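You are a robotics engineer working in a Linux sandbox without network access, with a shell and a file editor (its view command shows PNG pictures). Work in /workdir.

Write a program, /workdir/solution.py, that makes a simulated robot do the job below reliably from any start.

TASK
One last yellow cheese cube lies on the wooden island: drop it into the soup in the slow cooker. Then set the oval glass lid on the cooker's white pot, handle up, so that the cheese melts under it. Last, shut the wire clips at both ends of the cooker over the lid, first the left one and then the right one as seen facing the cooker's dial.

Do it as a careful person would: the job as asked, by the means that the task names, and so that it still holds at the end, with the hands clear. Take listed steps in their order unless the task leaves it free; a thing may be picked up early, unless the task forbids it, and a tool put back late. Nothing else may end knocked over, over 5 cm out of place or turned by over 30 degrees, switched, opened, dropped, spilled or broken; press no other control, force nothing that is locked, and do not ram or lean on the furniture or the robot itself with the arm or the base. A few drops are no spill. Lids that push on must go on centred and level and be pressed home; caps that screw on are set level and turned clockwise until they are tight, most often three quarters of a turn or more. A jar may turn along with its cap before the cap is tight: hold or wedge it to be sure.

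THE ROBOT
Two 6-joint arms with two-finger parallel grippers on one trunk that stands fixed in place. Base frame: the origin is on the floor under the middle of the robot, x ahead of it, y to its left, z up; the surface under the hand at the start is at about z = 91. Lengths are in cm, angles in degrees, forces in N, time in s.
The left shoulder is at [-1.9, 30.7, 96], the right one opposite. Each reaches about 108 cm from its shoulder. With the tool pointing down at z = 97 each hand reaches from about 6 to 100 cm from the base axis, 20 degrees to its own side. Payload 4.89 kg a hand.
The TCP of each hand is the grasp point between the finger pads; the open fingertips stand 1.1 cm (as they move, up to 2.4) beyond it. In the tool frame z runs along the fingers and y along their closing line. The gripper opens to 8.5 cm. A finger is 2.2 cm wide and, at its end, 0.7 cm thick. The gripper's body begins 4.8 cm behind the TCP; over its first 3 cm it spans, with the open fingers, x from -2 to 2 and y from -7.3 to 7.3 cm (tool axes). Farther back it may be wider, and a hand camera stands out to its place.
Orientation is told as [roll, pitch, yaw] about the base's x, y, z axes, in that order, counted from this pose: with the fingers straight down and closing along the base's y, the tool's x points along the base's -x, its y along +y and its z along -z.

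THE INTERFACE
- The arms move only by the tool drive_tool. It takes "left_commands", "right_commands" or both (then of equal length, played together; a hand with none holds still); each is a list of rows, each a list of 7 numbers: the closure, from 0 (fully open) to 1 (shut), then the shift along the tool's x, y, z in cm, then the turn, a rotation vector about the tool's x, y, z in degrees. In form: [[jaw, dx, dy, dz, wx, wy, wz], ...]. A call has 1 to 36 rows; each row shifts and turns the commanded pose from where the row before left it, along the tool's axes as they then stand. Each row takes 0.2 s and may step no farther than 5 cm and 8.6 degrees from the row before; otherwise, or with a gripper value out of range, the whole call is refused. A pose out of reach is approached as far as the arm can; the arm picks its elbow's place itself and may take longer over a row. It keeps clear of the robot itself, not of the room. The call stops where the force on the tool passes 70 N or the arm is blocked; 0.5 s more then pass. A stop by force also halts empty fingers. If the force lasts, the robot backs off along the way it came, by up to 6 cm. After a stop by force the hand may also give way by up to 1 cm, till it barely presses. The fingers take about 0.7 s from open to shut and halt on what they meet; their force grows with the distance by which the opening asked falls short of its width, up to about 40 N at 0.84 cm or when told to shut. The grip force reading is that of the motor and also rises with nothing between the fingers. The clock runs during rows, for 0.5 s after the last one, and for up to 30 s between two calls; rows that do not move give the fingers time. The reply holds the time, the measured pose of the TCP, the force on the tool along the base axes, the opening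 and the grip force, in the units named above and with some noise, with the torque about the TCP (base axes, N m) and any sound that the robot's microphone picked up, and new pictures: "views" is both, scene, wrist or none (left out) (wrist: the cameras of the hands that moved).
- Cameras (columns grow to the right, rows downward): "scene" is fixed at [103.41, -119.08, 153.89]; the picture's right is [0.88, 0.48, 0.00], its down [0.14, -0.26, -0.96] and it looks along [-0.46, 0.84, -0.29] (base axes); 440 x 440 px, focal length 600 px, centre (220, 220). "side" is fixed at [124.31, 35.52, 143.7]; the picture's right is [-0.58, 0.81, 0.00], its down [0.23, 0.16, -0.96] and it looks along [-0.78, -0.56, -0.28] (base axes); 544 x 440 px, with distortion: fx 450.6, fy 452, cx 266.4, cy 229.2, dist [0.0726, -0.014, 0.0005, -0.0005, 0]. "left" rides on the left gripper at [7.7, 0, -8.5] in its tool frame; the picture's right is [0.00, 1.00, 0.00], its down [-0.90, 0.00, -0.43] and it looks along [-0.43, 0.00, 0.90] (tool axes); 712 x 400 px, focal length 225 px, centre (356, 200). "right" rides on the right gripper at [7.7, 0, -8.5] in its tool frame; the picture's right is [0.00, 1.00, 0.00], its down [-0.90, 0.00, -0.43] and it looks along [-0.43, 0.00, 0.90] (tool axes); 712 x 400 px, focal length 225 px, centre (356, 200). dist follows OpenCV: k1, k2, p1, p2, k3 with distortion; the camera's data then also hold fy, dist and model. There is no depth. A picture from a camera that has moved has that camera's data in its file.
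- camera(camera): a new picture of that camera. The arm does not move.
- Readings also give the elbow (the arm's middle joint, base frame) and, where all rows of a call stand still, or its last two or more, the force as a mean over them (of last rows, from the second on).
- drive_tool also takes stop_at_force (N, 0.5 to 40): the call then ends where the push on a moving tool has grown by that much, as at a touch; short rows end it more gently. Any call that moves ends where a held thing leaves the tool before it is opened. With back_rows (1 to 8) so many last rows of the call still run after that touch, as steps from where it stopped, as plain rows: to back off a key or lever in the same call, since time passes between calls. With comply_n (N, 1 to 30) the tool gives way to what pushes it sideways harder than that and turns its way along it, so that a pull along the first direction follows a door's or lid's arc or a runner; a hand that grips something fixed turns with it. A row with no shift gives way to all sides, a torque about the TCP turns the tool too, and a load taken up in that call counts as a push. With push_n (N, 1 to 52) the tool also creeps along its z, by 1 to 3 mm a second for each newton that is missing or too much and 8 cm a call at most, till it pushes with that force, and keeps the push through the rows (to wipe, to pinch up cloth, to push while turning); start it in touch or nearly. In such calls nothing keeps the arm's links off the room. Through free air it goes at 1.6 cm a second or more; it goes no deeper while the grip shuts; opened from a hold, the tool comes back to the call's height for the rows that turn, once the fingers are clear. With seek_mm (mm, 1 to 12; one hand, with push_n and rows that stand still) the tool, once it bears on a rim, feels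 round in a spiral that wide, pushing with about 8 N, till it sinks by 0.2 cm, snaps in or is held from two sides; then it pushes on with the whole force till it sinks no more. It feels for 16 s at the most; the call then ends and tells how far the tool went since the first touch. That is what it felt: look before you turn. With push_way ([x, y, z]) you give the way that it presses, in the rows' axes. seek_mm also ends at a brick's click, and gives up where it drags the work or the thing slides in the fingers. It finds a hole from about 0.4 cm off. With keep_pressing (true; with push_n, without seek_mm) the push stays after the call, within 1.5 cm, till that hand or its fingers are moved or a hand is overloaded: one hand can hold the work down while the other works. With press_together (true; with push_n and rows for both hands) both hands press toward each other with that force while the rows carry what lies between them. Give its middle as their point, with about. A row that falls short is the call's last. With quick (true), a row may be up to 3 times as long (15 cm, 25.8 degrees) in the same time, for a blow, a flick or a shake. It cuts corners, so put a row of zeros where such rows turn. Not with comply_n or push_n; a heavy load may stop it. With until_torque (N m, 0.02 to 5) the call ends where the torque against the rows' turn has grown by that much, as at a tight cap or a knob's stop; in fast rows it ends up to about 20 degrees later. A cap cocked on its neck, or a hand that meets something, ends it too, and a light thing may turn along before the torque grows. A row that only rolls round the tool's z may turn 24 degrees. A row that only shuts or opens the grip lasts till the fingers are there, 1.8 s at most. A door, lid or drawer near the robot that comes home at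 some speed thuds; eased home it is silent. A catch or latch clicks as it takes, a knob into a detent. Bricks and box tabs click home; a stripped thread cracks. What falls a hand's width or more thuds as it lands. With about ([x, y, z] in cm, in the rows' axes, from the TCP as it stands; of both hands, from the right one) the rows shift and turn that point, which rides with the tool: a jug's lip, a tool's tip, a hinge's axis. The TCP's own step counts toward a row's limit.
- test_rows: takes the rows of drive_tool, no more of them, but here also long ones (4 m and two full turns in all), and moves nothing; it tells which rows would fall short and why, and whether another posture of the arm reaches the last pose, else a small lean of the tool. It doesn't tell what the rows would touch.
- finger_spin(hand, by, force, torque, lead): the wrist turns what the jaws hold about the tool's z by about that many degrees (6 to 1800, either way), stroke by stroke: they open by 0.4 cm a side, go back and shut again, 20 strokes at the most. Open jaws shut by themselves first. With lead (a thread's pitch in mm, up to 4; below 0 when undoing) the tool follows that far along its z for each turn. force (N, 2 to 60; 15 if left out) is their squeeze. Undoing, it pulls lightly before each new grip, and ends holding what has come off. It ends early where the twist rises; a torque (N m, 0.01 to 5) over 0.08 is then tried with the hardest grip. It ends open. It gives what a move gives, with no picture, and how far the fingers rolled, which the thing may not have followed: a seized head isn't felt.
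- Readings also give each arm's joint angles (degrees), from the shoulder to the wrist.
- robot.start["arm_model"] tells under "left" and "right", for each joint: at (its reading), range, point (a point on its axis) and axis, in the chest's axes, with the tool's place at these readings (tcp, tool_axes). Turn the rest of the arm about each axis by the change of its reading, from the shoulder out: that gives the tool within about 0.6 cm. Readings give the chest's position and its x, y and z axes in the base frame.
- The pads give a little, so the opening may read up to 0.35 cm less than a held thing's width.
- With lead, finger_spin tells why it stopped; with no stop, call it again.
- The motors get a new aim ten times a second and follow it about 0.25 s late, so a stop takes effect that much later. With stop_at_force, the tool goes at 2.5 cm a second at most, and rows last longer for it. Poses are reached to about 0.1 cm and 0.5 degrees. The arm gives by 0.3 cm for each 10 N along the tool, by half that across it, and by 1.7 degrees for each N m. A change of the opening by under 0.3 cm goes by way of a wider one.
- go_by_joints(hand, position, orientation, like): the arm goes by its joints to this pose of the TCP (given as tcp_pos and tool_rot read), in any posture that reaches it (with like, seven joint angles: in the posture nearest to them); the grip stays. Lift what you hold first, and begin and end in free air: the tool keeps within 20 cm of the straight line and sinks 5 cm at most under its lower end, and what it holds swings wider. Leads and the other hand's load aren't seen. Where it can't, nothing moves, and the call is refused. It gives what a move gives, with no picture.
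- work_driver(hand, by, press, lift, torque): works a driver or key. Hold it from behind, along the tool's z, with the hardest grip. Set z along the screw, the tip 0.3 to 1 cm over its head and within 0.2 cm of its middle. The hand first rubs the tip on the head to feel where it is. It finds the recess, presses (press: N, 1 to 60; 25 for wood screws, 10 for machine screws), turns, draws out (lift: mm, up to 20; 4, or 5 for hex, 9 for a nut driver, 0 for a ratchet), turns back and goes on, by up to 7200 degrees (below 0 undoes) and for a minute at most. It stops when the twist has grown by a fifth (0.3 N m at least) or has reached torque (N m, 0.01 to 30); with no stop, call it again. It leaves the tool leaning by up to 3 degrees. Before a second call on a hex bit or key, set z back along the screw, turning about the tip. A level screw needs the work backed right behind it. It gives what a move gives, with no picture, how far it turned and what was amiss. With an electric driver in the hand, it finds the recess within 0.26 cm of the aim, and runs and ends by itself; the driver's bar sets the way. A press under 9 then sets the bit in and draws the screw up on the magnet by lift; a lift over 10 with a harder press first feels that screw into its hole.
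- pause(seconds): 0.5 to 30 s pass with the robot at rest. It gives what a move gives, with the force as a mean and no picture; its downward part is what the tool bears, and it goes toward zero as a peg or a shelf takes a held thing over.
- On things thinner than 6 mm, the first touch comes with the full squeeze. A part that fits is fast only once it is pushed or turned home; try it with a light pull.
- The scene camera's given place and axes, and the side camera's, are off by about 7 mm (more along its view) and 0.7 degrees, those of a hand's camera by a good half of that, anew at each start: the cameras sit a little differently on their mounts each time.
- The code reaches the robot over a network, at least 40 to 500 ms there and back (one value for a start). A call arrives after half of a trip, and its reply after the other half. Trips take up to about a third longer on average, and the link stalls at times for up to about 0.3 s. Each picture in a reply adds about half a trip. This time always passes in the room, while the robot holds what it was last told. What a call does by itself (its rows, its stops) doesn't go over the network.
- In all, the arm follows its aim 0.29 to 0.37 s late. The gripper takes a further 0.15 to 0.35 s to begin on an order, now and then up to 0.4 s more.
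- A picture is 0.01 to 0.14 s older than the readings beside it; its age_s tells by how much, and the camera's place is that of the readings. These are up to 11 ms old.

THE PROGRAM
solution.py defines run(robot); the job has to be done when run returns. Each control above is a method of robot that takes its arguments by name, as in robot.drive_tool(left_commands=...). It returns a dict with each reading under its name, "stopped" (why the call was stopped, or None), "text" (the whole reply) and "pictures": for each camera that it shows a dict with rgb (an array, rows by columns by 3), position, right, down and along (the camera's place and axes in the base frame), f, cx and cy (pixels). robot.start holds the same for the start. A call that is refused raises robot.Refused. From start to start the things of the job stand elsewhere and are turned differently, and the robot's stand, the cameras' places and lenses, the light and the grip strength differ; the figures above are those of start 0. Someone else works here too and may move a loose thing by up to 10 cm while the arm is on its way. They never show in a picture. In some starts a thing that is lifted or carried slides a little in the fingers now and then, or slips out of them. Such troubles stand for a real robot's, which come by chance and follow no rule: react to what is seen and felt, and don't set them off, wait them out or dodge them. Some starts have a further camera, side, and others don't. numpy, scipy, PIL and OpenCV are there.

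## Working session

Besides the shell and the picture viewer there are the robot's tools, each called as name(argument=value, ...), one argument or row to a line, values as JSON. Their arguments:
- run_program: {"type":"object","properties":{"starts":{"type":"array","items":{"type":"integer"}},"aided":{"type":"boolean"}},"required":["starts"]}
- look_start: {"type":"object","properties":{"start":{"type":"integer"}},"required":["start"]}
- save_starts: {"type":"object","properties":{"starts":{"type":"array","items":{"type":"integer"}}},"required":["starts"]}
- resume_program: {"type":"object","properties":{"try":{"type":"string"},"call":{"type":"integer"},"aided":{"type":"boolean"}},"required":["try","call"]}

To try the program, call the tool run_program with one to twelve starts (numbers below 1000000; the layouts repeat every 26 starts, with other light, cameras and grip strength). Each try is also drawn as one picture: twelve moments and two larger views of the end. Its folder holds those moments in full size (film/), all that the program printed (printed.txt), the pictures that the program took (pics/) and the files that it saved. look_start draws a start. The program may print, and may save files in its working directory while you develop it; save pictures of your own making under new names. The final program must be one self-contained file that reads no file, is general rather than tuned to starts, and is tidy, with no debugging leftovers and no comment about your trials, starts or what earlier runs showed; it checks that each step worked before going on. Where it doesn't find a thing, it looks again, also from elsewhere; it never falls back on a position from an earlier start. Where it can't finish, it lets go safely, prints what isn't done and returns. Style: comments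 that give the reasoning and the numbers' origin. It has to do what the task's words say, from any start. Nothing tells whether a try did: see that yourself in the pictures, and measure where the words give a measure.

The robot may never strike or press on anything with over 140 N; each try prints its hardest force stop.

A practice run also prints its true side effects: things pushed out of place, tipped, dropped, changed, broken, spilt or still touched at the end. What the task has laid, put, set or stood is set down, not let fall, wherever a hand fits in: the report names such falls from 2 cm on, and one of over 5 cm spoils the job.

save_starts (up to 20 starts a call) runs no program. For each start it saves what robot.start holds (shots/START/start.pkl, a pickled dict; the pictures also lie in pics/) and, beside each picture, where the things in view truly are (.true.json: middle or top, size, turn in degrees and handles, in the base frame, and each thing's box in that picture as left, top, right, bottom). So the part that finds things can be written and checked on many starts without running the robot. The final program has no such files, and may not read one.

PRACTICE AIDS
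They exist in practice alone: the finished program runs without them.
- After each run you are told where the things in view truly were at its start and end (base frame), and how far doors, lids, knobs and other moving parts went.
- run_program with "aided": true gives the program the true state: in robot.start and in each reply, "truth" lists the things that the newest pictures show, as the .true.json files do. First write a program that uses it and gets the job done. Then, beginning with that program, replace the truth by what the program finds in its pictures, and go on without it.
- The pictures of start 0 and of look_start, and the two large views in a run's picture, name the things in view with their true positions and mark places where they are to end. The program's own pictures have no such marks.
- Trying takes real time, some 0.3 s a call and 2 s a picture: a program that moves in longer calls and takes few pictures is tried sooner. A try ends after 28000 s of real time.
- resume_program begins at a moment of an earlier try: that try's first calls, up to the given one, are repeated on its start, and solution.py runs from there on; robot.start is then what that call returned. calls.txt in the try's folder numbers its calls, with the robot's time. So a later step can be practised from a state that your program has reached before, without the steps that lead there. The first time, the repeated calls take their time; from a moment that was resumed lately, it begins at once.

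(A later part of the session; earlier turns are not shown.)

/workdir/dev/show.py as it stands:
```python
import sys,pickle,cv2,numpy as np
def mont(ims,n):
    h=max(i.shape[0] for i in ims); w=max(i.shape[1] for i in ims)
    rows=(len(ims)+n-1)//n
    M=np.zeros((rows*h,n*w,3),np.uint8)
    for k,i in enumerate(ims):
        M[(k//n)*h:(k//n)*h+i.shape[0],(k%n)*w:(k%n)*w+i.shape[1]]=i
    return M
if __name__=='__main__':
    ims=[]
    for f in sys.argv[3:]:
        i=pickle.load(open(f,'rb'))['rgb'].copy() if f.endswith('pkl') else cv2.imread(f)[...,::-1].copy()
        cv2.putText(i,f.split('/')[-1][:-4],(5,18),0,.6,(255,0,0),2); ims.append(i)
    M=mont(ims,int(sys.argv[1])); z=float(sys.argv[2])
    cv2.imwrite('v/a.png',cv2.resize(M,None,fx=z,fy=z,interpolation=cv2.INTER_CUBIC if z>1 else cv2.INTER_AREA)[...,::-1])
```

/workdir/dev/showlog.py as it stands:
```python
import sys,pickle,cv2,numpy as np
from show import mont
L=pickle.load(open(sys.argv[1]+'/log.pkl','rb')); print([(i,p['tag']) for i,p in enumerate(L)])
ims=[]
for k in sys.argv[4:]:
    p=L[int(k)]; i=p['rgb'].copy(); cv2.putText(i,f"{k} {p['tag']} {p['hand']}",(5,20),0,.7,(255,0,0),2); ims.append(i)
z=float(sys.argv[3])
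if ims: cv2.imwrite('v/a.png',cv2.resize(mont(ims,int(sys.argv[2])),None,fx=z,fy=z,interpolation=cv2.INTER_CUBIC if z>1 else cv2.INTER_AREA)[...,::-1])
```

run_program(
  starts=[3],
  aided=true,
)

```text
start 3: the program ran to its end; ended at 204 s after 141 calls; force stops 0; side effects: none; picture: runs/010_start3/film.png
truly, at the start (base frame, cm): cheese cube middle [27.0, -31.1, 91.8], turned -43.0 degrees; stoneware crock middle [70.0, -15.0, 105.5], turned -104.0 degrees; glass lid middle [33.1, 0.2, 94.8], turned -84.0 degrees; crock rim top [70.0, -15.0, 111.8], turned -104.0 degrees; left lid clip middle [74.8, 6.6, 111.1], turned to 16.0 degrees (shut 90.0, open 16.0); right lid clip middle [63.7, -36.2, 111.1], turned to 16.0 degrees (shut 90.0, open 16.0); beef crumble middle [61.7, -22.4, 109.6], turned -104.0 degrees; potato chunk middle [60.3, -17.3, 109.3], turned -104.0 degrees; beef crumble middle [62.8, -23.1, 109.9], turned -104.0 degrees; beef crumble middle [60.3, -15.7, 109.6], turned -104.0 degrees; beef crumble middle [63.8, -24.8, 109.9], turned -104.0 degrees; potato chunk middle [63.6, -20.8, 109.4], turned -104.0 degrees; potato chunk middle [62.7, -17.8, 109.3], turned -104.0 degrees; beef crumble middle [62.2, -14.8, 109.8], turned -104.0 degrees; carrot piece middle [65.4, -23.2, 109.6], turned -104.0 degrees; potato chunk middle [65.9, -25.4, 109.5], turned -104.0 degrees
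truly, at the end (base frame, cm): cheese cube middle [74.2, -12.0, 100.1], turned 66.0 degrees; stoneware crock middle [70.0, -15.0, 105.5], turned -104.0 degrees; glass lid middle [70.0, -14.9, 115.5], turned -104.0 degrees; crock rim top [70.0, -15.0, 111.8], turned -104.0 degrees; left lid clip middle [74.0, 3.4, 113.8], turned to 90.0 degrees (shut 90.0, open 16.0); right lid clip middle [64.5, -33.1, 113.8], turned to 90.0 degrees (shut 90.0, open 16.0)
truly, parts that move: left lid clip turns from 90 (shut) to 16 (open) degrees: 16 at the start, 16 to 90 on the way, 90 at the end; right lid clip turns from 90 (shut) to 16 (open) degrees: 16 at the start, 16 to 90 on the way, 90 at the end; heat dial turns from 0 (shut) to 180 (open) degrees: 60 at the start, 60 to 60 on the way, 60 at the end
nge
   dF [0.7 0.5 0.9] dM [ 0.09 -0.11 -0.11] z 0.03
    lid-pot [-0.07 -0.12  3.7 ] yaw -104.0 tilt 0 foot [111.8, 119.3] pot [ 70. -15.]
137.2 r open  F [0.8 0.  0.5] M [ 0.   -0.01  0.  ] gap 3.2 
lid-pot [-0.1  -0.02  3.7 ] yaw -104.0 tilt 0 foot [111.8, 119.3] pot [ 70. -15.]
145.3 r travel m1.6 n16 err [ 0.15 -0.17  0.16] 0.3 F [ 0.6 -0.7  0.6] M [ 0.   -0.02  0.01] gap 3.2 
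152.0 l travel m2.8 n18 err [-0.12  0.22 -0.25] 0.2 F [-0.2 -0.3  1.5] M [0.   0.02 0.  ] gap 0.0 
154.4 l under err [ 0.12 -0.15  0.36] 0.2 F [-0.1 -0.6  0.2] M [0.   0.04 0.  ] gap 0.0 
155.5 l step 16.0  F [ 0.6 -0.3 -0.3] M [ 0.01 -0.03 -0.01] gap 0.0 taken
157.1 l step 20.5  F [-0.7 -0.3  0.2] M [-0.04 -0.02  0.01] gap 0.0 taken
158.7 l step 29.7  F [ 0.7  0.3 -0.3] M [-0.03 -0.01  0.02] gap 0.0 taken
160.2 l step 35.4  F [-0.1  0.  -0.9] M [-0.03  0.    0.03] gap 0.0 taken
161.7 l step 43.7  F [0.4 0.2 0.2] M [-0.01 -0.01 -0.01] gap 0.0 taken
163.4 l step 49.8  F [ 0.  -0.1 -0.3] M [ 0.03 -0.04  0.  ] gap 0.0 taken
164.9 l step 56.8  F [ 0.7  0.3 -0.3] M [ 0.01  0.01 -0.03] gap 0.0 taken
166.4 l step 63.6  F [-0.2  0.4  0.1] M [-0.01 -0.03  0.01] gap 0.0 taken
168.2 l step 71.5  F [ 0.8 -1.  -0.5] M [ 0.    0.04 -0.02] gap 0.0 taken
169.8 l step 90.0  F [ 0.9 -0.3  0.6] M [0.   0.04 0.02] gap 0.0 taken
171.4 l step 90.0  F [0.5 0.1 0.1] M [-0.03  0.04  0.01] gap 0.0 taken
172.9 l step 90.0  F [-1.5  5.3  0. ] M [-0.01 -0.02 -0.04] gap 0.0 taken
175.0 l push err [ 0.04  0.22 -0.09] 0.6 F [0.1 1.4 0.4] M [ 0.03 -0.01 -0.05] gap 0.0 stopped in r..nd): the force on the tool changed 
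left 90.0 lid-pot [-0.1  -0.02  3.7 ] yaw -104.0 tilt 0 foot [111.8, 119.3] pot [ 70. -15.]
182.8 l travel m2.1 n18 err [ 0.01 -0.01  0.1 ] 0.1 F [0.5 0.2 0.2] M [ 0.02 -0.01  0.01] gap 0.0 
188.2 r travel m3.2 n14 err [-0.15  0.02 -0.07] 0.1 F [-0.6  1.4 -0.3] M [0.02 0.01 0.02] gap 0.0 
190.5 r under err [0.12 0.06 0.06] 0.2 F [0.2 0.1 0.4] M [-0.04 -0.01 -0.03] gap 0.0 
193.6 r arc err [ 0.04 -0.03  0.01] 0.3 F [ 0.   0.1 -0.2] M [-0.01  0.01 -0.03] gap 0.0 heard: click
195.3 r push err [-0.04 -0.24 -0.15] 0.3 F [ 1.2 -0.5 -0.2] M [0.   0.04 0.02] gap 0.0 stopped in r..and): the force on the tool changed
right 90.0 lid-pot [-0.1  -0.02  3.7 ] yaw -104.0 tilt 0 foot [111.8, 119.3] pot [ 70. -15.]
200.2 l travel m3.5 n3 err [ 0.01 -0.02 -0.01] 0.1 F [ 0.1 -0.2 -0.2] M [-0.03  0.01  0.04] gap 0.0 
203.7 r travel m2.3 n13 err [-0.06  0.05 -0.02] 0.1 F [-0.2  0.4 -0.1] M [-0.02  0.    0.  ] gap 0.0
```

```bash
cd /workdir; cut -c1-200 runs/010_start3/printed.txt | sed -n '8,42p'; python3 dev/showlog.py runs/010_start3 3 .7 15 16 17 24 25 26 27 40 42
```

```text
cube [ 74.2 -12.  100.1]
lid plan 5.478949384837392 right 10.000000000000012 [-1.13374740e-18 -1.85155001e-02  6.60500662e+00]
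 44.3 r travel m2.6 n14 err [ 0.01 -0.07  0.11] 0.1 F [-0.7  0.7  0.2] M [ 0.01  0.   -0.01] gap 3.19 
 59.5 r grip  F [-0.8  1.1  1.1] M [ 0.28 -0.02  0.08] gap 1.43 
 62.8 r lift  F [ 0.2  0.5 -8.4] M [-0.01  0.04 -0.01] gap 1.43 
lid-pot [ -5.92 -39.51  -8.3 ] yaw -84.0 tilt 0 foot [99.8, 107.3] pot [ 70. -15.]
 69.7 r over err [ 0.22 -0.24 -0.05] 0.5 F [ 0.   0.2 -8.6] M [ 0.02 -0.01 -0.01] gap 1.43 
lid-pot [0.15 0.24 6.  ] yaw -104.0 tilt 1 foot [113.9, 121.8] pot [ 70. -15.]
 75.1 r set (0, 0.8, 0) err [-0.1  -0.04  0.89] 0.2 F [ 1.  -0.1 -8.7] M [-0.05  0.   -0.01] gap 1.43 stopped in r..and): the force on the tool changed
   dF [0.  0.6 0.3] dM [ 0.05  0.04 -0.04] z 0.86
    lid-pot [0.12 0.75 4.6 ] yaw -104.0 tilt 1 foot [112.5, 120.3] pot [ 70. -15.]
 83.3 r set (0.8, 0, 0) err [0.02 0.14 0.59] 0.5 F [ 1.2  1.4 -7.8] M [-0.08 -0.18  0.01] gap 1.43 stopped in r..hand): the force on the tool change
   dF [2.  0.4 1. ] dM [-0.08  0.03  0.12] z 0.68
    lid-pot [0.7  0.07 4.4 ] yaw -104.0 tilt 1 foot [112.0, 120.3] pot [ 70. -15.]
 93.6 r set (0, -0.5, 0) err [ 0.04 -0.03  0.66] 0.4 F [ 2.  -0.4 -7.9] M [ 0.   -0.09 -0.02] gap 1.43 stopped in r..hand): the force on the tool change
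   dF [ 1.1 -0.5  0.2] dM [-0.06 -0.19 -0.04] z 0.66
    lid-pot [-0.   -0.41  4.3 ] yaw -104.0 tilt 1 foot [112.0, 120.2] pot [ 70. -15.]
104.0 r set (-0.5, 0, 0) err [ 0.01 -0.13  0.53] 0.3 F [-0.1 -2.5 -6.6] M [ 0.02 -0.06 -0.08] gap 1.43 stopped in r..hand): the force on the tool change
   dF [-0.2 -2.9  0.6] dM [-0.04 -0.03 -0.07] z 0.53
    lid-pot [-0.41  0.    4.2 ] yaw -104.0 tilt 1 foot [112.0, 120.0] pot [ 70. -15.]
114.8 r set (0, 0.3, 0) err [-0.07 -0.04  0.14] 0.2 F [-1.  -0.3 -8.4] M [ 0.07  0.02 -0.07] gap 1.43 stopped in r..hand): the force on the tool change
   dF [-0.3 -0.1 -0.2] dM [0.   0.06 0.  ] z 0.18
    lid-pot [0.02 0.32 3.8 ] yaw -104.0 tilt 0 foot [111.7, 119.5] pot [ 70. -15.]
125.4 r set (0, 0, 6) err [0.06 0.06 0.43] 0.2 F [-1.8  0.5 -5.6] M [-0.08 -0.11  0.03] gap 1.43 stopped in r..hand): the force on the tool change
   dF [-1.3  0.8  1.8] dM [-0.12  0.    0.  ] z 0.43
    lid-pot [-0.12  0.07  4.1 ] yaw -98.0 tilt 0 foot [112.1, 119.8] pot [ 70. -15.]
134.0 r set (0, 0, 0) err [0.01 0.09 0.05] 0.4 F [ 0.5  0.2 -7.5] M [ 0.05 -0.02  0.09] gap 1.43 stopped in r..hand): the force on the tool change
   dF [0.7 0.5 0.9] dM [ 0.09 -0.11 -0.11] z 0.03
    lid-pot [-0.07 -0.12  3.7 ] yaw -104.0 tilt 0 foot [111.8, 119.3] pot [ 70. -15.]
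137.2 r open  F [0.8 0.  0.5] M [ 0.   -0.01  0.  ] gap 3.2 
lid-pot [-0.1  -0.02  3.7 ] yaw -104.0 tilt 0 foot [111.8, 119.3] pot [ 70. -15.]
145.3 r travel m1.6 n16 err [ 0.15 -0.17  0.16] 0.3 F [ 0.6 -0.7  0.6] M [ 0.   -0.02  0.01] gap 3.2 
152.0 l travel m2.8 n18 err [-0.12  0.22 -0.25] 0.2 F [-0.2 -0.3  1.5] M [0.   0.02 0.  ] gap 0.0 
154.4 l under err [ 0.12 -0.15  0.36] 0.2 F [-0.1 -0.6  0.2] M [0.   0.04 0.  ] gap 0.0 
155.5 l step 16.0  F [ 0.6 -0.3 -0.3] M [ 0.01 -0.03 -0.01] gap 0.0 taken
[(0, 'start'), (1, 'start'), (2, 'survey'), (3, 'survey'), (4, 'cube12'), (5, 'cube4'), (6, 'cube0'), (7, 'cubeheld'), (8, 'overpot'), (9, 'low'), (10, 'dropped'), (11, 'lid14open'), (12, 'lid5open'), (13, 'lid0open'), (14, 'lid0'), (15, 'lifted'), (16, 'over'), (17, 'set'), (18, 'set'), (19, 'set'), (20, 'set'), (21, 'set'), (22, 'set'), (23, 'set'), (24, 'released'), (25, 'lidon'), (26, 'clipopenleft'), (27, 'clipstep'), (28, 'clipstep'), (29, 'clipstep'), (30, 'clipstep'), (31, 'clipstep'), (32, 'clipstep'), (33, 'clipstep'), (34, 'clipstep'), (35, 'clipstep'), (36, 'clipstep'), (37, 'clipstep'), (38, 'clipstep'), (39, 'clipshutleft'), (40, 'clipopenright'), (41, 'clipshutright')]Traceback (most recent call last):
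  File "/workdir/dev/showlog.py", line 6, in <module>
    p=L[int(k)]; i=p['rgb'].copy(); cv2.putText(i,f"{k} {p['tag']} {p['hand']}",(5,20),0,.7,(255,0,0),2); ims.append(i)
      ~^^^^^^^^
IndexError: list index out of range
```

View /workdir/v/a.png

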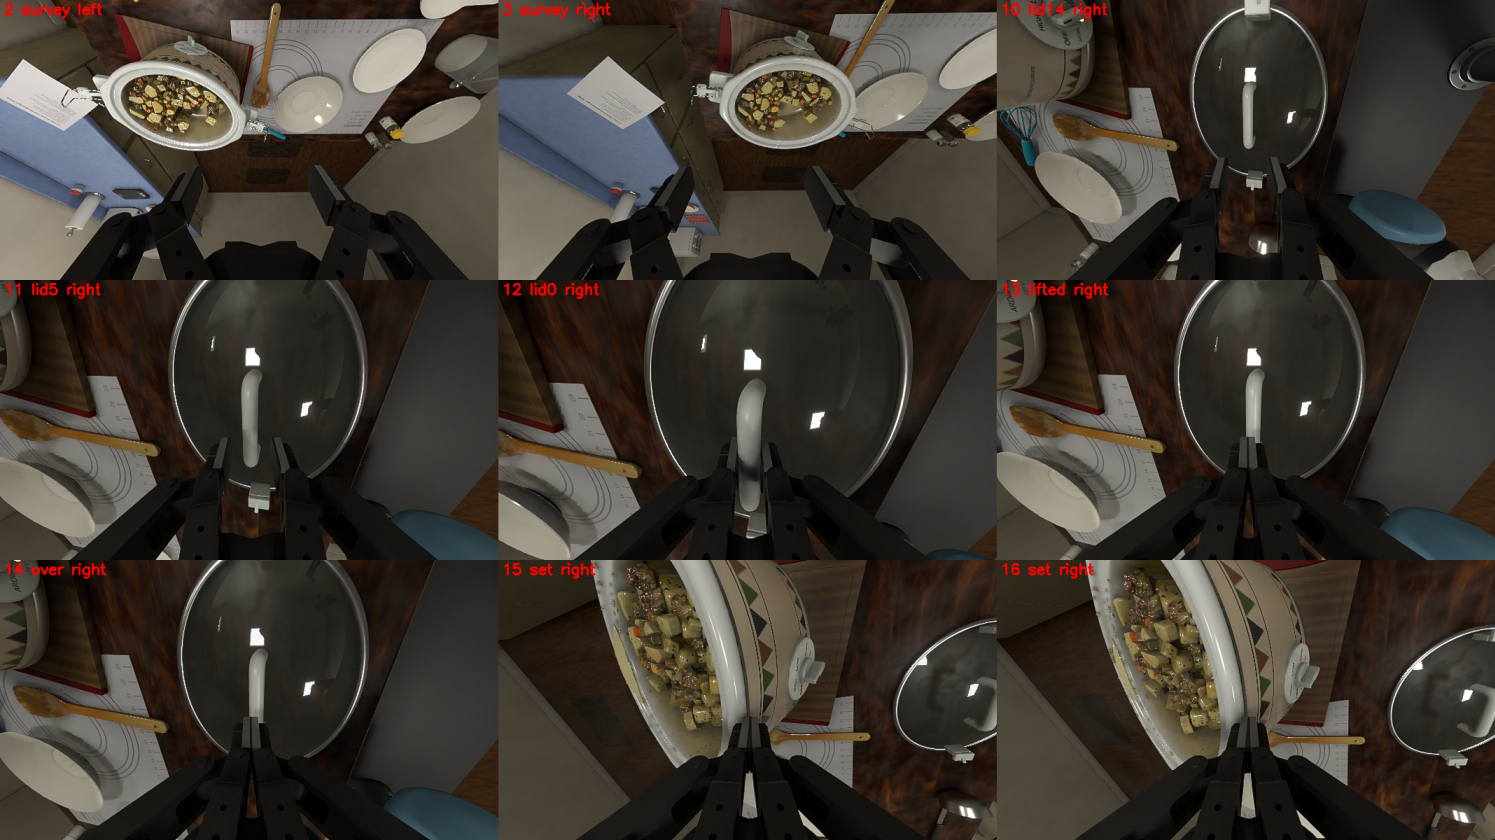

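```bash
cd /workdir && ls . src dev runs && cat src/a_head.py src/b_arm.py
```

```text
.:
dev
m2.py
mont.py
pics
runs
shots
solution.py
src
start0
summ.py
v

dev:
base.py
e1.py
e2.py
e3.py
feas.py
r1.py
r2.py
reach.py
rect.py
show.py
showlog.py
t.py
x1.py

runs:
003_start0
004_start0
005_start0
006_start1
007_start1
008_start1
009_start1
010_start3

src:
a_head.py
b_arm.py
d_plan.py
"""Cheese into the slow cooker, lid on, left clip shut, right clip shut.

Only the two hand cameras are used: they get close to the work, and the
errors of their mounts can be fitted together with the things they see.
Lengths are in cm, angles in degrees, forces in N, places in the base frame.
"""
import itertools

import cv2
import numpy as np
from scipy import ndimage, optimize
from scipy.spatial.transform import Rotation

# ---------------------------------------------------------------- dimensions
# The things' sizes were measured in rectified close-ups of the hand cameras.
TABLE = 91.0             # the island's top, as the robot's description gives it
ISLAND_FRONT = 52.0      # its near edge runs this far before the cooker's middle

CUBE, CUBE_HEIGHT = 1.85, 1.6       # the cheese cube

# Lid and pot share one frame: x along the long axis, towards the right clip,
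# y away from the dial, z up from the seat that the lid's foot rests on.
SEAT = 20.8              # the seat's height over the island
RIM_TOP = 0.9            # the pot's rim stands this much over the seat
BAR_HEIGHT = 6.5         # the handle's bar, along x, over the lid's foot
BAR_WIDTH = 1.5
BAR_OVER_GLASS = 3.3     # from the bar's middle down to the dome
# The clips' hinges.  They lie off the centre line, and so do the lid's
# catches, by the same amounts: the lid fits the clips one way round only.
HINGE = {"left": np.array([-18.75, -0.55, -1.5]),
         "right": np.array([18.75, -0.97, -1.5])}
CLIP_OPEN, CLIP_SHUT = 16.0, 90.0   # the lever's angle over the horizontal
CLIP_BACK = 0.55         # the thumb plate's back, behind the lever's line

FULL_GAP = 8.5
FINGER_TIP = 2.35        # nearly shut fingers end this far beyond the TCP
PAD_WIDTH, PAD_THICK = 2.2, 0.7
CAMERA_AT = np.array([7.7, 0.0, -8.5])      # in the tool frame
CAMERA_AXES = np.array([[0, 1, 0], [-0.9026, 0, -0.4305], [-0.4305, 0, 0.9026]]).T

UP = np.array([0.0, 0.0, 1.0])
TOOL_DOWN = np.diag([-1.0, 1.0, -1.0])      # the pose that tool_rot counts from


class Trouble(Exception):
    """A step can't be finished."""


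# ------------------------------------------------------------------ geometry
def unit(v):
    v = np.asarray(v, float)
    return v / np.linalg.norm(v, axis=-1, keepdims=True)


def dot(a, b):
    return np.sum(a * b, axis=-1)


def wrap(angle):
    return (angle + 180.0) % 360.0 - 180.0


def heading(angle):
    a = np.radians(angle)
    return np.stack([np.cos(a), np.sin(a), np.zeros_like(a)], axis=-1)


def turn(axis, angle):
    """Rotation matrix (or matrices, for several angles) about an axis."""
    return Rotation.from_rotvec(np.multiply.outer(np.radians(angle), axis)).as_matrix()


def angle_between(a, b):
    return np.degrees(Rotation.from_matrix(a.T @ b).magnitude())


def pointing(azimuth, tilt):
    """A direction that leans from straight down towards an azimuth."""
    return heading(azimuth) * np.sin(np.radians(tilt)) - UP * np.cos(np.radians(tilt))


def tool_axes(along, closing):
    """The tool's axes for fingers along one direction, closing along another."""
    x = unit(np.cross(closing, along))
    return np.column_stack([x, np.cross(along, x), along])


class Pose:
    """A place with axes: of a tool, a camera or a thing."""

    def __init__(self, p, R):
        self.p, self.R = np.asarray(p, float), np.asarray(R, float)

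    @classmethod
    def level(cls, x, y, z, yaw):
        return cls([x, y, z], turn(UP, yaw))

    @property
    def yaw(self):
        return np.degrees(np.arctan2(self.R[1, 0], self.R[0, 0]))

    @property
    def tilt(self):
        return np.degrees(np.arccos(min(1.0, abs(self.R[2, 2]))))

    def __matmul__(self, other):
        return Pose(self.p + self.R @ other.p, self.R @ other.R)

    def inverse(self):
        return Pose(-self.R.T @ self.p, self.R.T)

    def out(self, points):
        """From this frame into the outer one."""
        return np.asarray(points) @ self.R.T + self.p

    def into(self, points):
        return (np.asarray(points) - self.p) @ self.R

    def shifted(self, by):
        return Pose(self.p + by, self.R)

    def backed(self, by):
        """Drawn back along its own z."""
        return self.shifted(-by * self.R[:, 2])

    def nudged(self, six):
        """Shifted (cm) and turned (degrees) a little along its own axes."""
        return self @ Pose(six[:3], Rotation.from_rotvec(six[3:], degrees=True).as_matrix())


def line(a, b, step=4.0, extra_twist=0.0):
    """Poses from a (left out) to b, close enough together to be rows.

    The fingers swing the shortest way while the tool twists about them;
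    extra_twist (a full turn) takes that twist the other way round.
    """
    axis = np.cross(a.R[:, 2], b.R[:, 2])
    swing = np.degrees(np.arctan2(np.linalg.norm(axis), a.R[:, 2] @ b.R[:, 2]))
    axis = unit(axis) if swing > 1e-4 else UP
    rest = (turn(axis, swing) @ a.R).T @ b.R
    twist = np.degrees(np.arctan2(rest[1, 0], rest[0, 0])) + extra_twist
    # Rows may be 5 cm and 8.6 degrees long.
    n = int(max(np.linalg.norm(b.p - a.p) / step, np.hypot(swing, twist) / 7.5)) + 1
    t = np.arange(1, n + 1) / n
    axes = turn(axis, swing * t) @ a.R @ turn(UP, twist * t)
    return [Pose(a.p + (b.p - a.p) * s, R) for s, R in zip(t, axes)]


def lines(poses, step=4.0):
    return [pose for a, b in zip(poses, poses[1:]) for pose in line(a, b, step)]


# ------------------------------------------------------------------ the arms
class Column:
    """An obstacle: an upright oval column that ends at a height."""

    def __init__(self, pose, centre, half_axes, top):
        self.frame = Pose.level(*pose.out([*centre, top]), pose.yaw)
        self.half_axes = np.array(half_axes, float)

    def distance(self, points):
        local = self.frame.into(points)
        scaled = local[..., :2] / self.half_axes
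        size = np.linalg.norm(scaled, axis=-1)
        # First-order distance to an ellipse.
        beside = size * (size - 1) / (np.linalg.norm(scaled / self.half_axes, axis=-1) + 1e-9)
        above = local[..., 2]
        return np.where((beside > 0) & (above > 0), np.hypot(beside, above),
                        np.maximum(beside, above))


def cooker_columns(pot, clips=True):
    """Body, dial and (with their handles) the two clips."""
    columns = [Column(pot, (0, 0), (18.0, 14.3), RIM_TOP), Column(pot, (0, -14), (4, 3), -10)]
    if clips:
        columns += [Column(pot, (side * 20.5, -0.75), (4.5, 4.5), 4.7) for side in (-1, 1)]
    return columns


def lid_columns(lid):
    """Glass, handle and the two catches."""
    return [Column(lid, (0, 0), (15.2, 12.3), 2.5), Column(lid, (0, 0), (5.2, 1.5), 7.4),
            *(Column(lid, (side * 14.3, -0.75), (1.8, 2.0), 4.4) for side in (-1, 1))]


class Room:
    """What an arm has to keep clear of."""

    def __init__(self, columns, island_front, balls):
        self.columns, self.island_front, self.balls = columns, island_front, balls

    def clearance(self, centres, radii):
        gaps = [centres[..., 2] - TABLE] + [c.distance(centres) for c in self.columns]
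        others, other_radii = self.balls
        gaps.append((np.linalg.norm(centres[..., None, :] - others, axis=-1)
                     - other_radii).min(axis=-1))
        return (np.min(gaps, axis=0) - radii).min()


class Arm:
    """One arm: its kinematics, its clearance and its moves."""

    # Balls (x, y, z, radius; tool frame) round the gripper's body, its
    # knuckles, the camera and the box opposite, from a side view of the hand.
    HAND = np.array([[0, 0, -9, 4.3], [0, 0, -14, 4.3], [0, 0, -19, 4.5], [0, 5.4, -7, 1.9],
                     [0, -5.4, -7, 1.9], [7.9, 0, -10, 2.3], [-4.2, 0, -10.5, 2.6]])
    # The shoulder's housing hangs as low as the island.  It ends 20.5 cm
    # beside the first axis and is 6 cm in radius.
    HOUSING = 20.5, 6.0

    def __init__(self, robot, name, state):
        self.robot, self.name, self.state = robot, name, state
        self.side = 1 if name == "left" else -1
        self.jaw = float(np.clip(1 - self.gap / FULL_GAP, 0, 1))
        model = robot.start["arm_model"][name]
        chest = np.array(robot.start["chest position"])
        point, axis = np.array(model["point"]) + chest, np.array(model["axis"])
        tcp = np.array(model["tcp"]) + chest
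        along = np.array(model["tool_axes"])[2]
        self.limits = np.array(model["range"])[[0, 1, 3, 4, 5, 6]]
        self.base = np.array([*point[0][:2], point[1][2]])

        def across(v):
            return np.linalg.norm(v - axis[1] * (v @ axis[1]))

        self.upper, self.fore = across(point[3] - point[1]), across(point[4] - point[3])
        self.hand_length = (tcp - point[5]) @ along
        wrist = tcp - along * self.hand_length
        self.wrist_length = np.linalg.norm(wrist - point[5])
        self.offset = (wrist - self.base) @ axis[1]

    # Readings.
    @property
    def pose(self):
        rot = Rotation.from_euler("xyz", self.state[f"{self.name}_tool_rot"], degrees=True)
        return Pose(self.state[f"{self.name}_tcp_pos"], rot.as_matrix() @ TOOL_DOWN)

    @property
    def gap(self):
        return self.state[f"{self.name}_finger_gap"]

    @property
    def force(self):
        return np.array(self.state[f"{self.name}_ft_force"])

    @property
    def moment(self):
        return np.array(self.state[f"{self.name}_moment"])

    # Kinematics.
    def posture(self, path):
        """Joint angles, spare reach, and balls round the links, for each pose.

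        Three parallel joints in the middle give a closed form; it keeps to
        the posture that the arms start in (elbow up, wrist not flipped).
        """
        p, R = np.array([pose.p for pose in path]), np.array([pose.R for pose in path])
        along = R[:, :, 2]
        wrist = p - along * self.hand_length
        to_wrist = wrist - self.base
        radius = np.maximum(np.hypot(to_wrist[:, 0], to_wrist[:, 1]), 1e-6)
        swing = np.degrees(np.arctan2(to_wrist[:, 1], to_wrist[:, 0])
                           - np.arcsin(np.clip(self.offset / radius, -1, 1)))
        ahead, normal = heading(swing), heading(swing + 90)
        link = unit(np.cross(along, normal) + 1e-9)
        fore_end = wrist - link * self.wrist_length - normal * self.offset
        out, up = dot(fore_end - self.base, ahead), fore_end[:, 2] - self.base[2]
        span = np.hypot(out, up)
        bend = np.arccos(np.clip((span ** 2 - self.upper ** 2 - self.fore ** 2)
                                 / (2 * self.upper * self.fore), -1, 1))
        lean = np.arctan2(out, up) - np.arctan2(self.fore * np.sin(bend),
                                                self.upper + self.fore * np.cos(bend))
        pitch = lean + bend + np.arctan2(link[:, 2], dot(link, ahead))
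        square = np.cross(link, along)
        roll = np.arctan2(dot(np.cross(square, R[:, :, 1]), along), dot(square, R[:, :, 1]))
        joints = np.column_stack([
            -self.side * swing, np.degrees(lean), np.degrees(bend), np.degrees(pitch),
            np.degrees(np.arccos(np.clip(-self.side * dot(along, normal), -1, 1))),
            -self.side * np.degrees(np.unwrap(roll))])
        spare = np.minimum(self.upper + self.fore - span, radius - abs(self.offset) - 4)

        elbow = self.base + self.upper * (ahead * np.sin(lean)[:, None]
                                          + UP * np.cos(lean)[:, None])
        beside = normal * self.offset
        balls = [(elbow, 7), (elbow + beside, 7), (0.5 * elbow + 0.5 * fore_end, 5),
                 (0.25 * elbow + 0.75 * fore_end, 5), (fore_end, 6.5),
                 (fore_end + beside, 7), (wrist, 7)]
        balls += [(p + R @ ball[:3], ball[3]) for ball in self.HAND]
        return (joints, spare, np.stack([centre for centre, _ in balls], axis=1),
                np.array([size for _, size in balls], float))

    def margin(self, path, room, fingers=None):
        """The least room to spare along a path, in cm; below 0 it isn't safe.

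        fingers is their opening where they too have to stay in free air.
        """
        joints, spare, centres, radii = self.posture(path)
        slack = np.minimum(joints - self.limits[:, 0], self.limits[:, 1] - joints).min()
        # The wrist whips round where its two outer axes line up (0 and 180),
        # and the forearm nears the upper arm at a sharp elbow.
        slack = min(slack - 4, 68 - np.abs(joints[:, 4] - 90).max(), 156 - joints[:, 2].max())
        forward = np.radians(np.maximum(-joints[:, 0].min(), 0))
        housing = self.base[0] + self.HOUSING @ np.array([np.sin(forward), np.cos(forward)])
        # 1 cm of spare reach keeps the elbow bent by 18 degrees; 3 degrees
        # at a joint count as 1 cm.
        margins = [spare.min() - 1, slack / 3, room.island_front - housing - 0.5,
                   room.clearance(centres, radii) - 0.5]
        if fingers is not None:
            tips = np.array([[0, side * (fingers / 2 + out), z] for side in (-1, 1)
                             for out, z in ((0.4, 1.0), (2.0, -3.0))])
            margins.append(room.clearance(np.array([pose.out(tips) for pose in path]), 1.5) - 0.5)
        return min(margins)

    def route(self, start, goal, room):
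        """A free way between two poses, and its margin."""
        # The last joint's range decides which way round the tool twists.
        roll = [self.posture([pose])[0][0, 5] for pose in (start, goal)]
        enough = min(2.0, self.margin([start], room, self.gap) - 0.3,
                     self.margin([goal], room, self.gap) - 0.3)
        best = -np.inf, None
        for rise, back in itertools.product((0, 8, 16, 28, 40), (0, 12)):
            a, b = (pose.shifted([-back * (pose.p[0] > 55), 0,
                                  max(0, min(rise, 135 - pose.p[2]))]) for pose in (start, goal))
            for twist in (0, 360, -360):
                path = line(start, a)[:-1] + [a] + line(a, b, extra_twist=twist) + line(b, goal)
                rolls = self.posture([start] + path)[0][:, 5]
                if abs(rolls[-1] - rolls[0] - (roll[1] - roll[0])) < 90:
                    break
            margin = self.margin([start] + path, room, self.gap)
            if margin >= enough:
                return max(margin, enough + 0.3), path
            best = max(best, (margin, path), key=lambda option: option[0])
        return best

    # Moves.
    def rows(self, path):
        rows, last = [], self.pose
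        for pose in path:
            step = last.inverse() @ pose
            rows.append([self.jaw, *step.p,
                         *Rotation.from_matrix(step.R).as_rotvec(degrees=True)])
            last = pose
        return [[float(value) for value in row] for row in rows]

    def drive(self, rows, **options):
        """Plays rows; tells why they were stopped, or None."""
        for first in range(0, len(rows), 36):
            reply = self.robot.drive_tool(**{f"{self.name}_commands": rows[first:first + 36]},
                                          **options)
            self.state.update(reply)
            if reply["stopped"]:
                return reply["stopped"]
        return None

    def follow(self, path, **options):
        return self.drive(self.rows(path), **options)

    def move(self, goal, step=4.0, **options):
        return self.follow(line(self.pose, goal, step), **options)

    def settle(self, goal):
        """Works off the 0.2 cm or so that the joints' friction leaves."""
        for _ in range(3):
            if np.linalg.norm(self.pose.p - goal.p) < 0.08 and angle_between(self.pose.R, goal.R) < 0.25:
                break
            self.move(goal)

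    def grip(self, gap):
        self.jaw = float(np.clip(1 - gap / FULL_GAP, 0, 1))
        self.drive([[self.jaw, 0, 0, 0, 0, 0, 0]])

    def rest(self, seconds=0.5):
        """Lets the arm come to rest; the force then reads as a mean."""
        self.state.update(self.robot.pause(seconds=seconds))

    @property
    def parking(self):
        """Upright over its own shoulder, the hand turned away from the work."""
        along = pointing(90 * self.side, 40)
        return Pose([24, 45 * self.side, 146], tool_axes(along, [0, 1, 0]))
```

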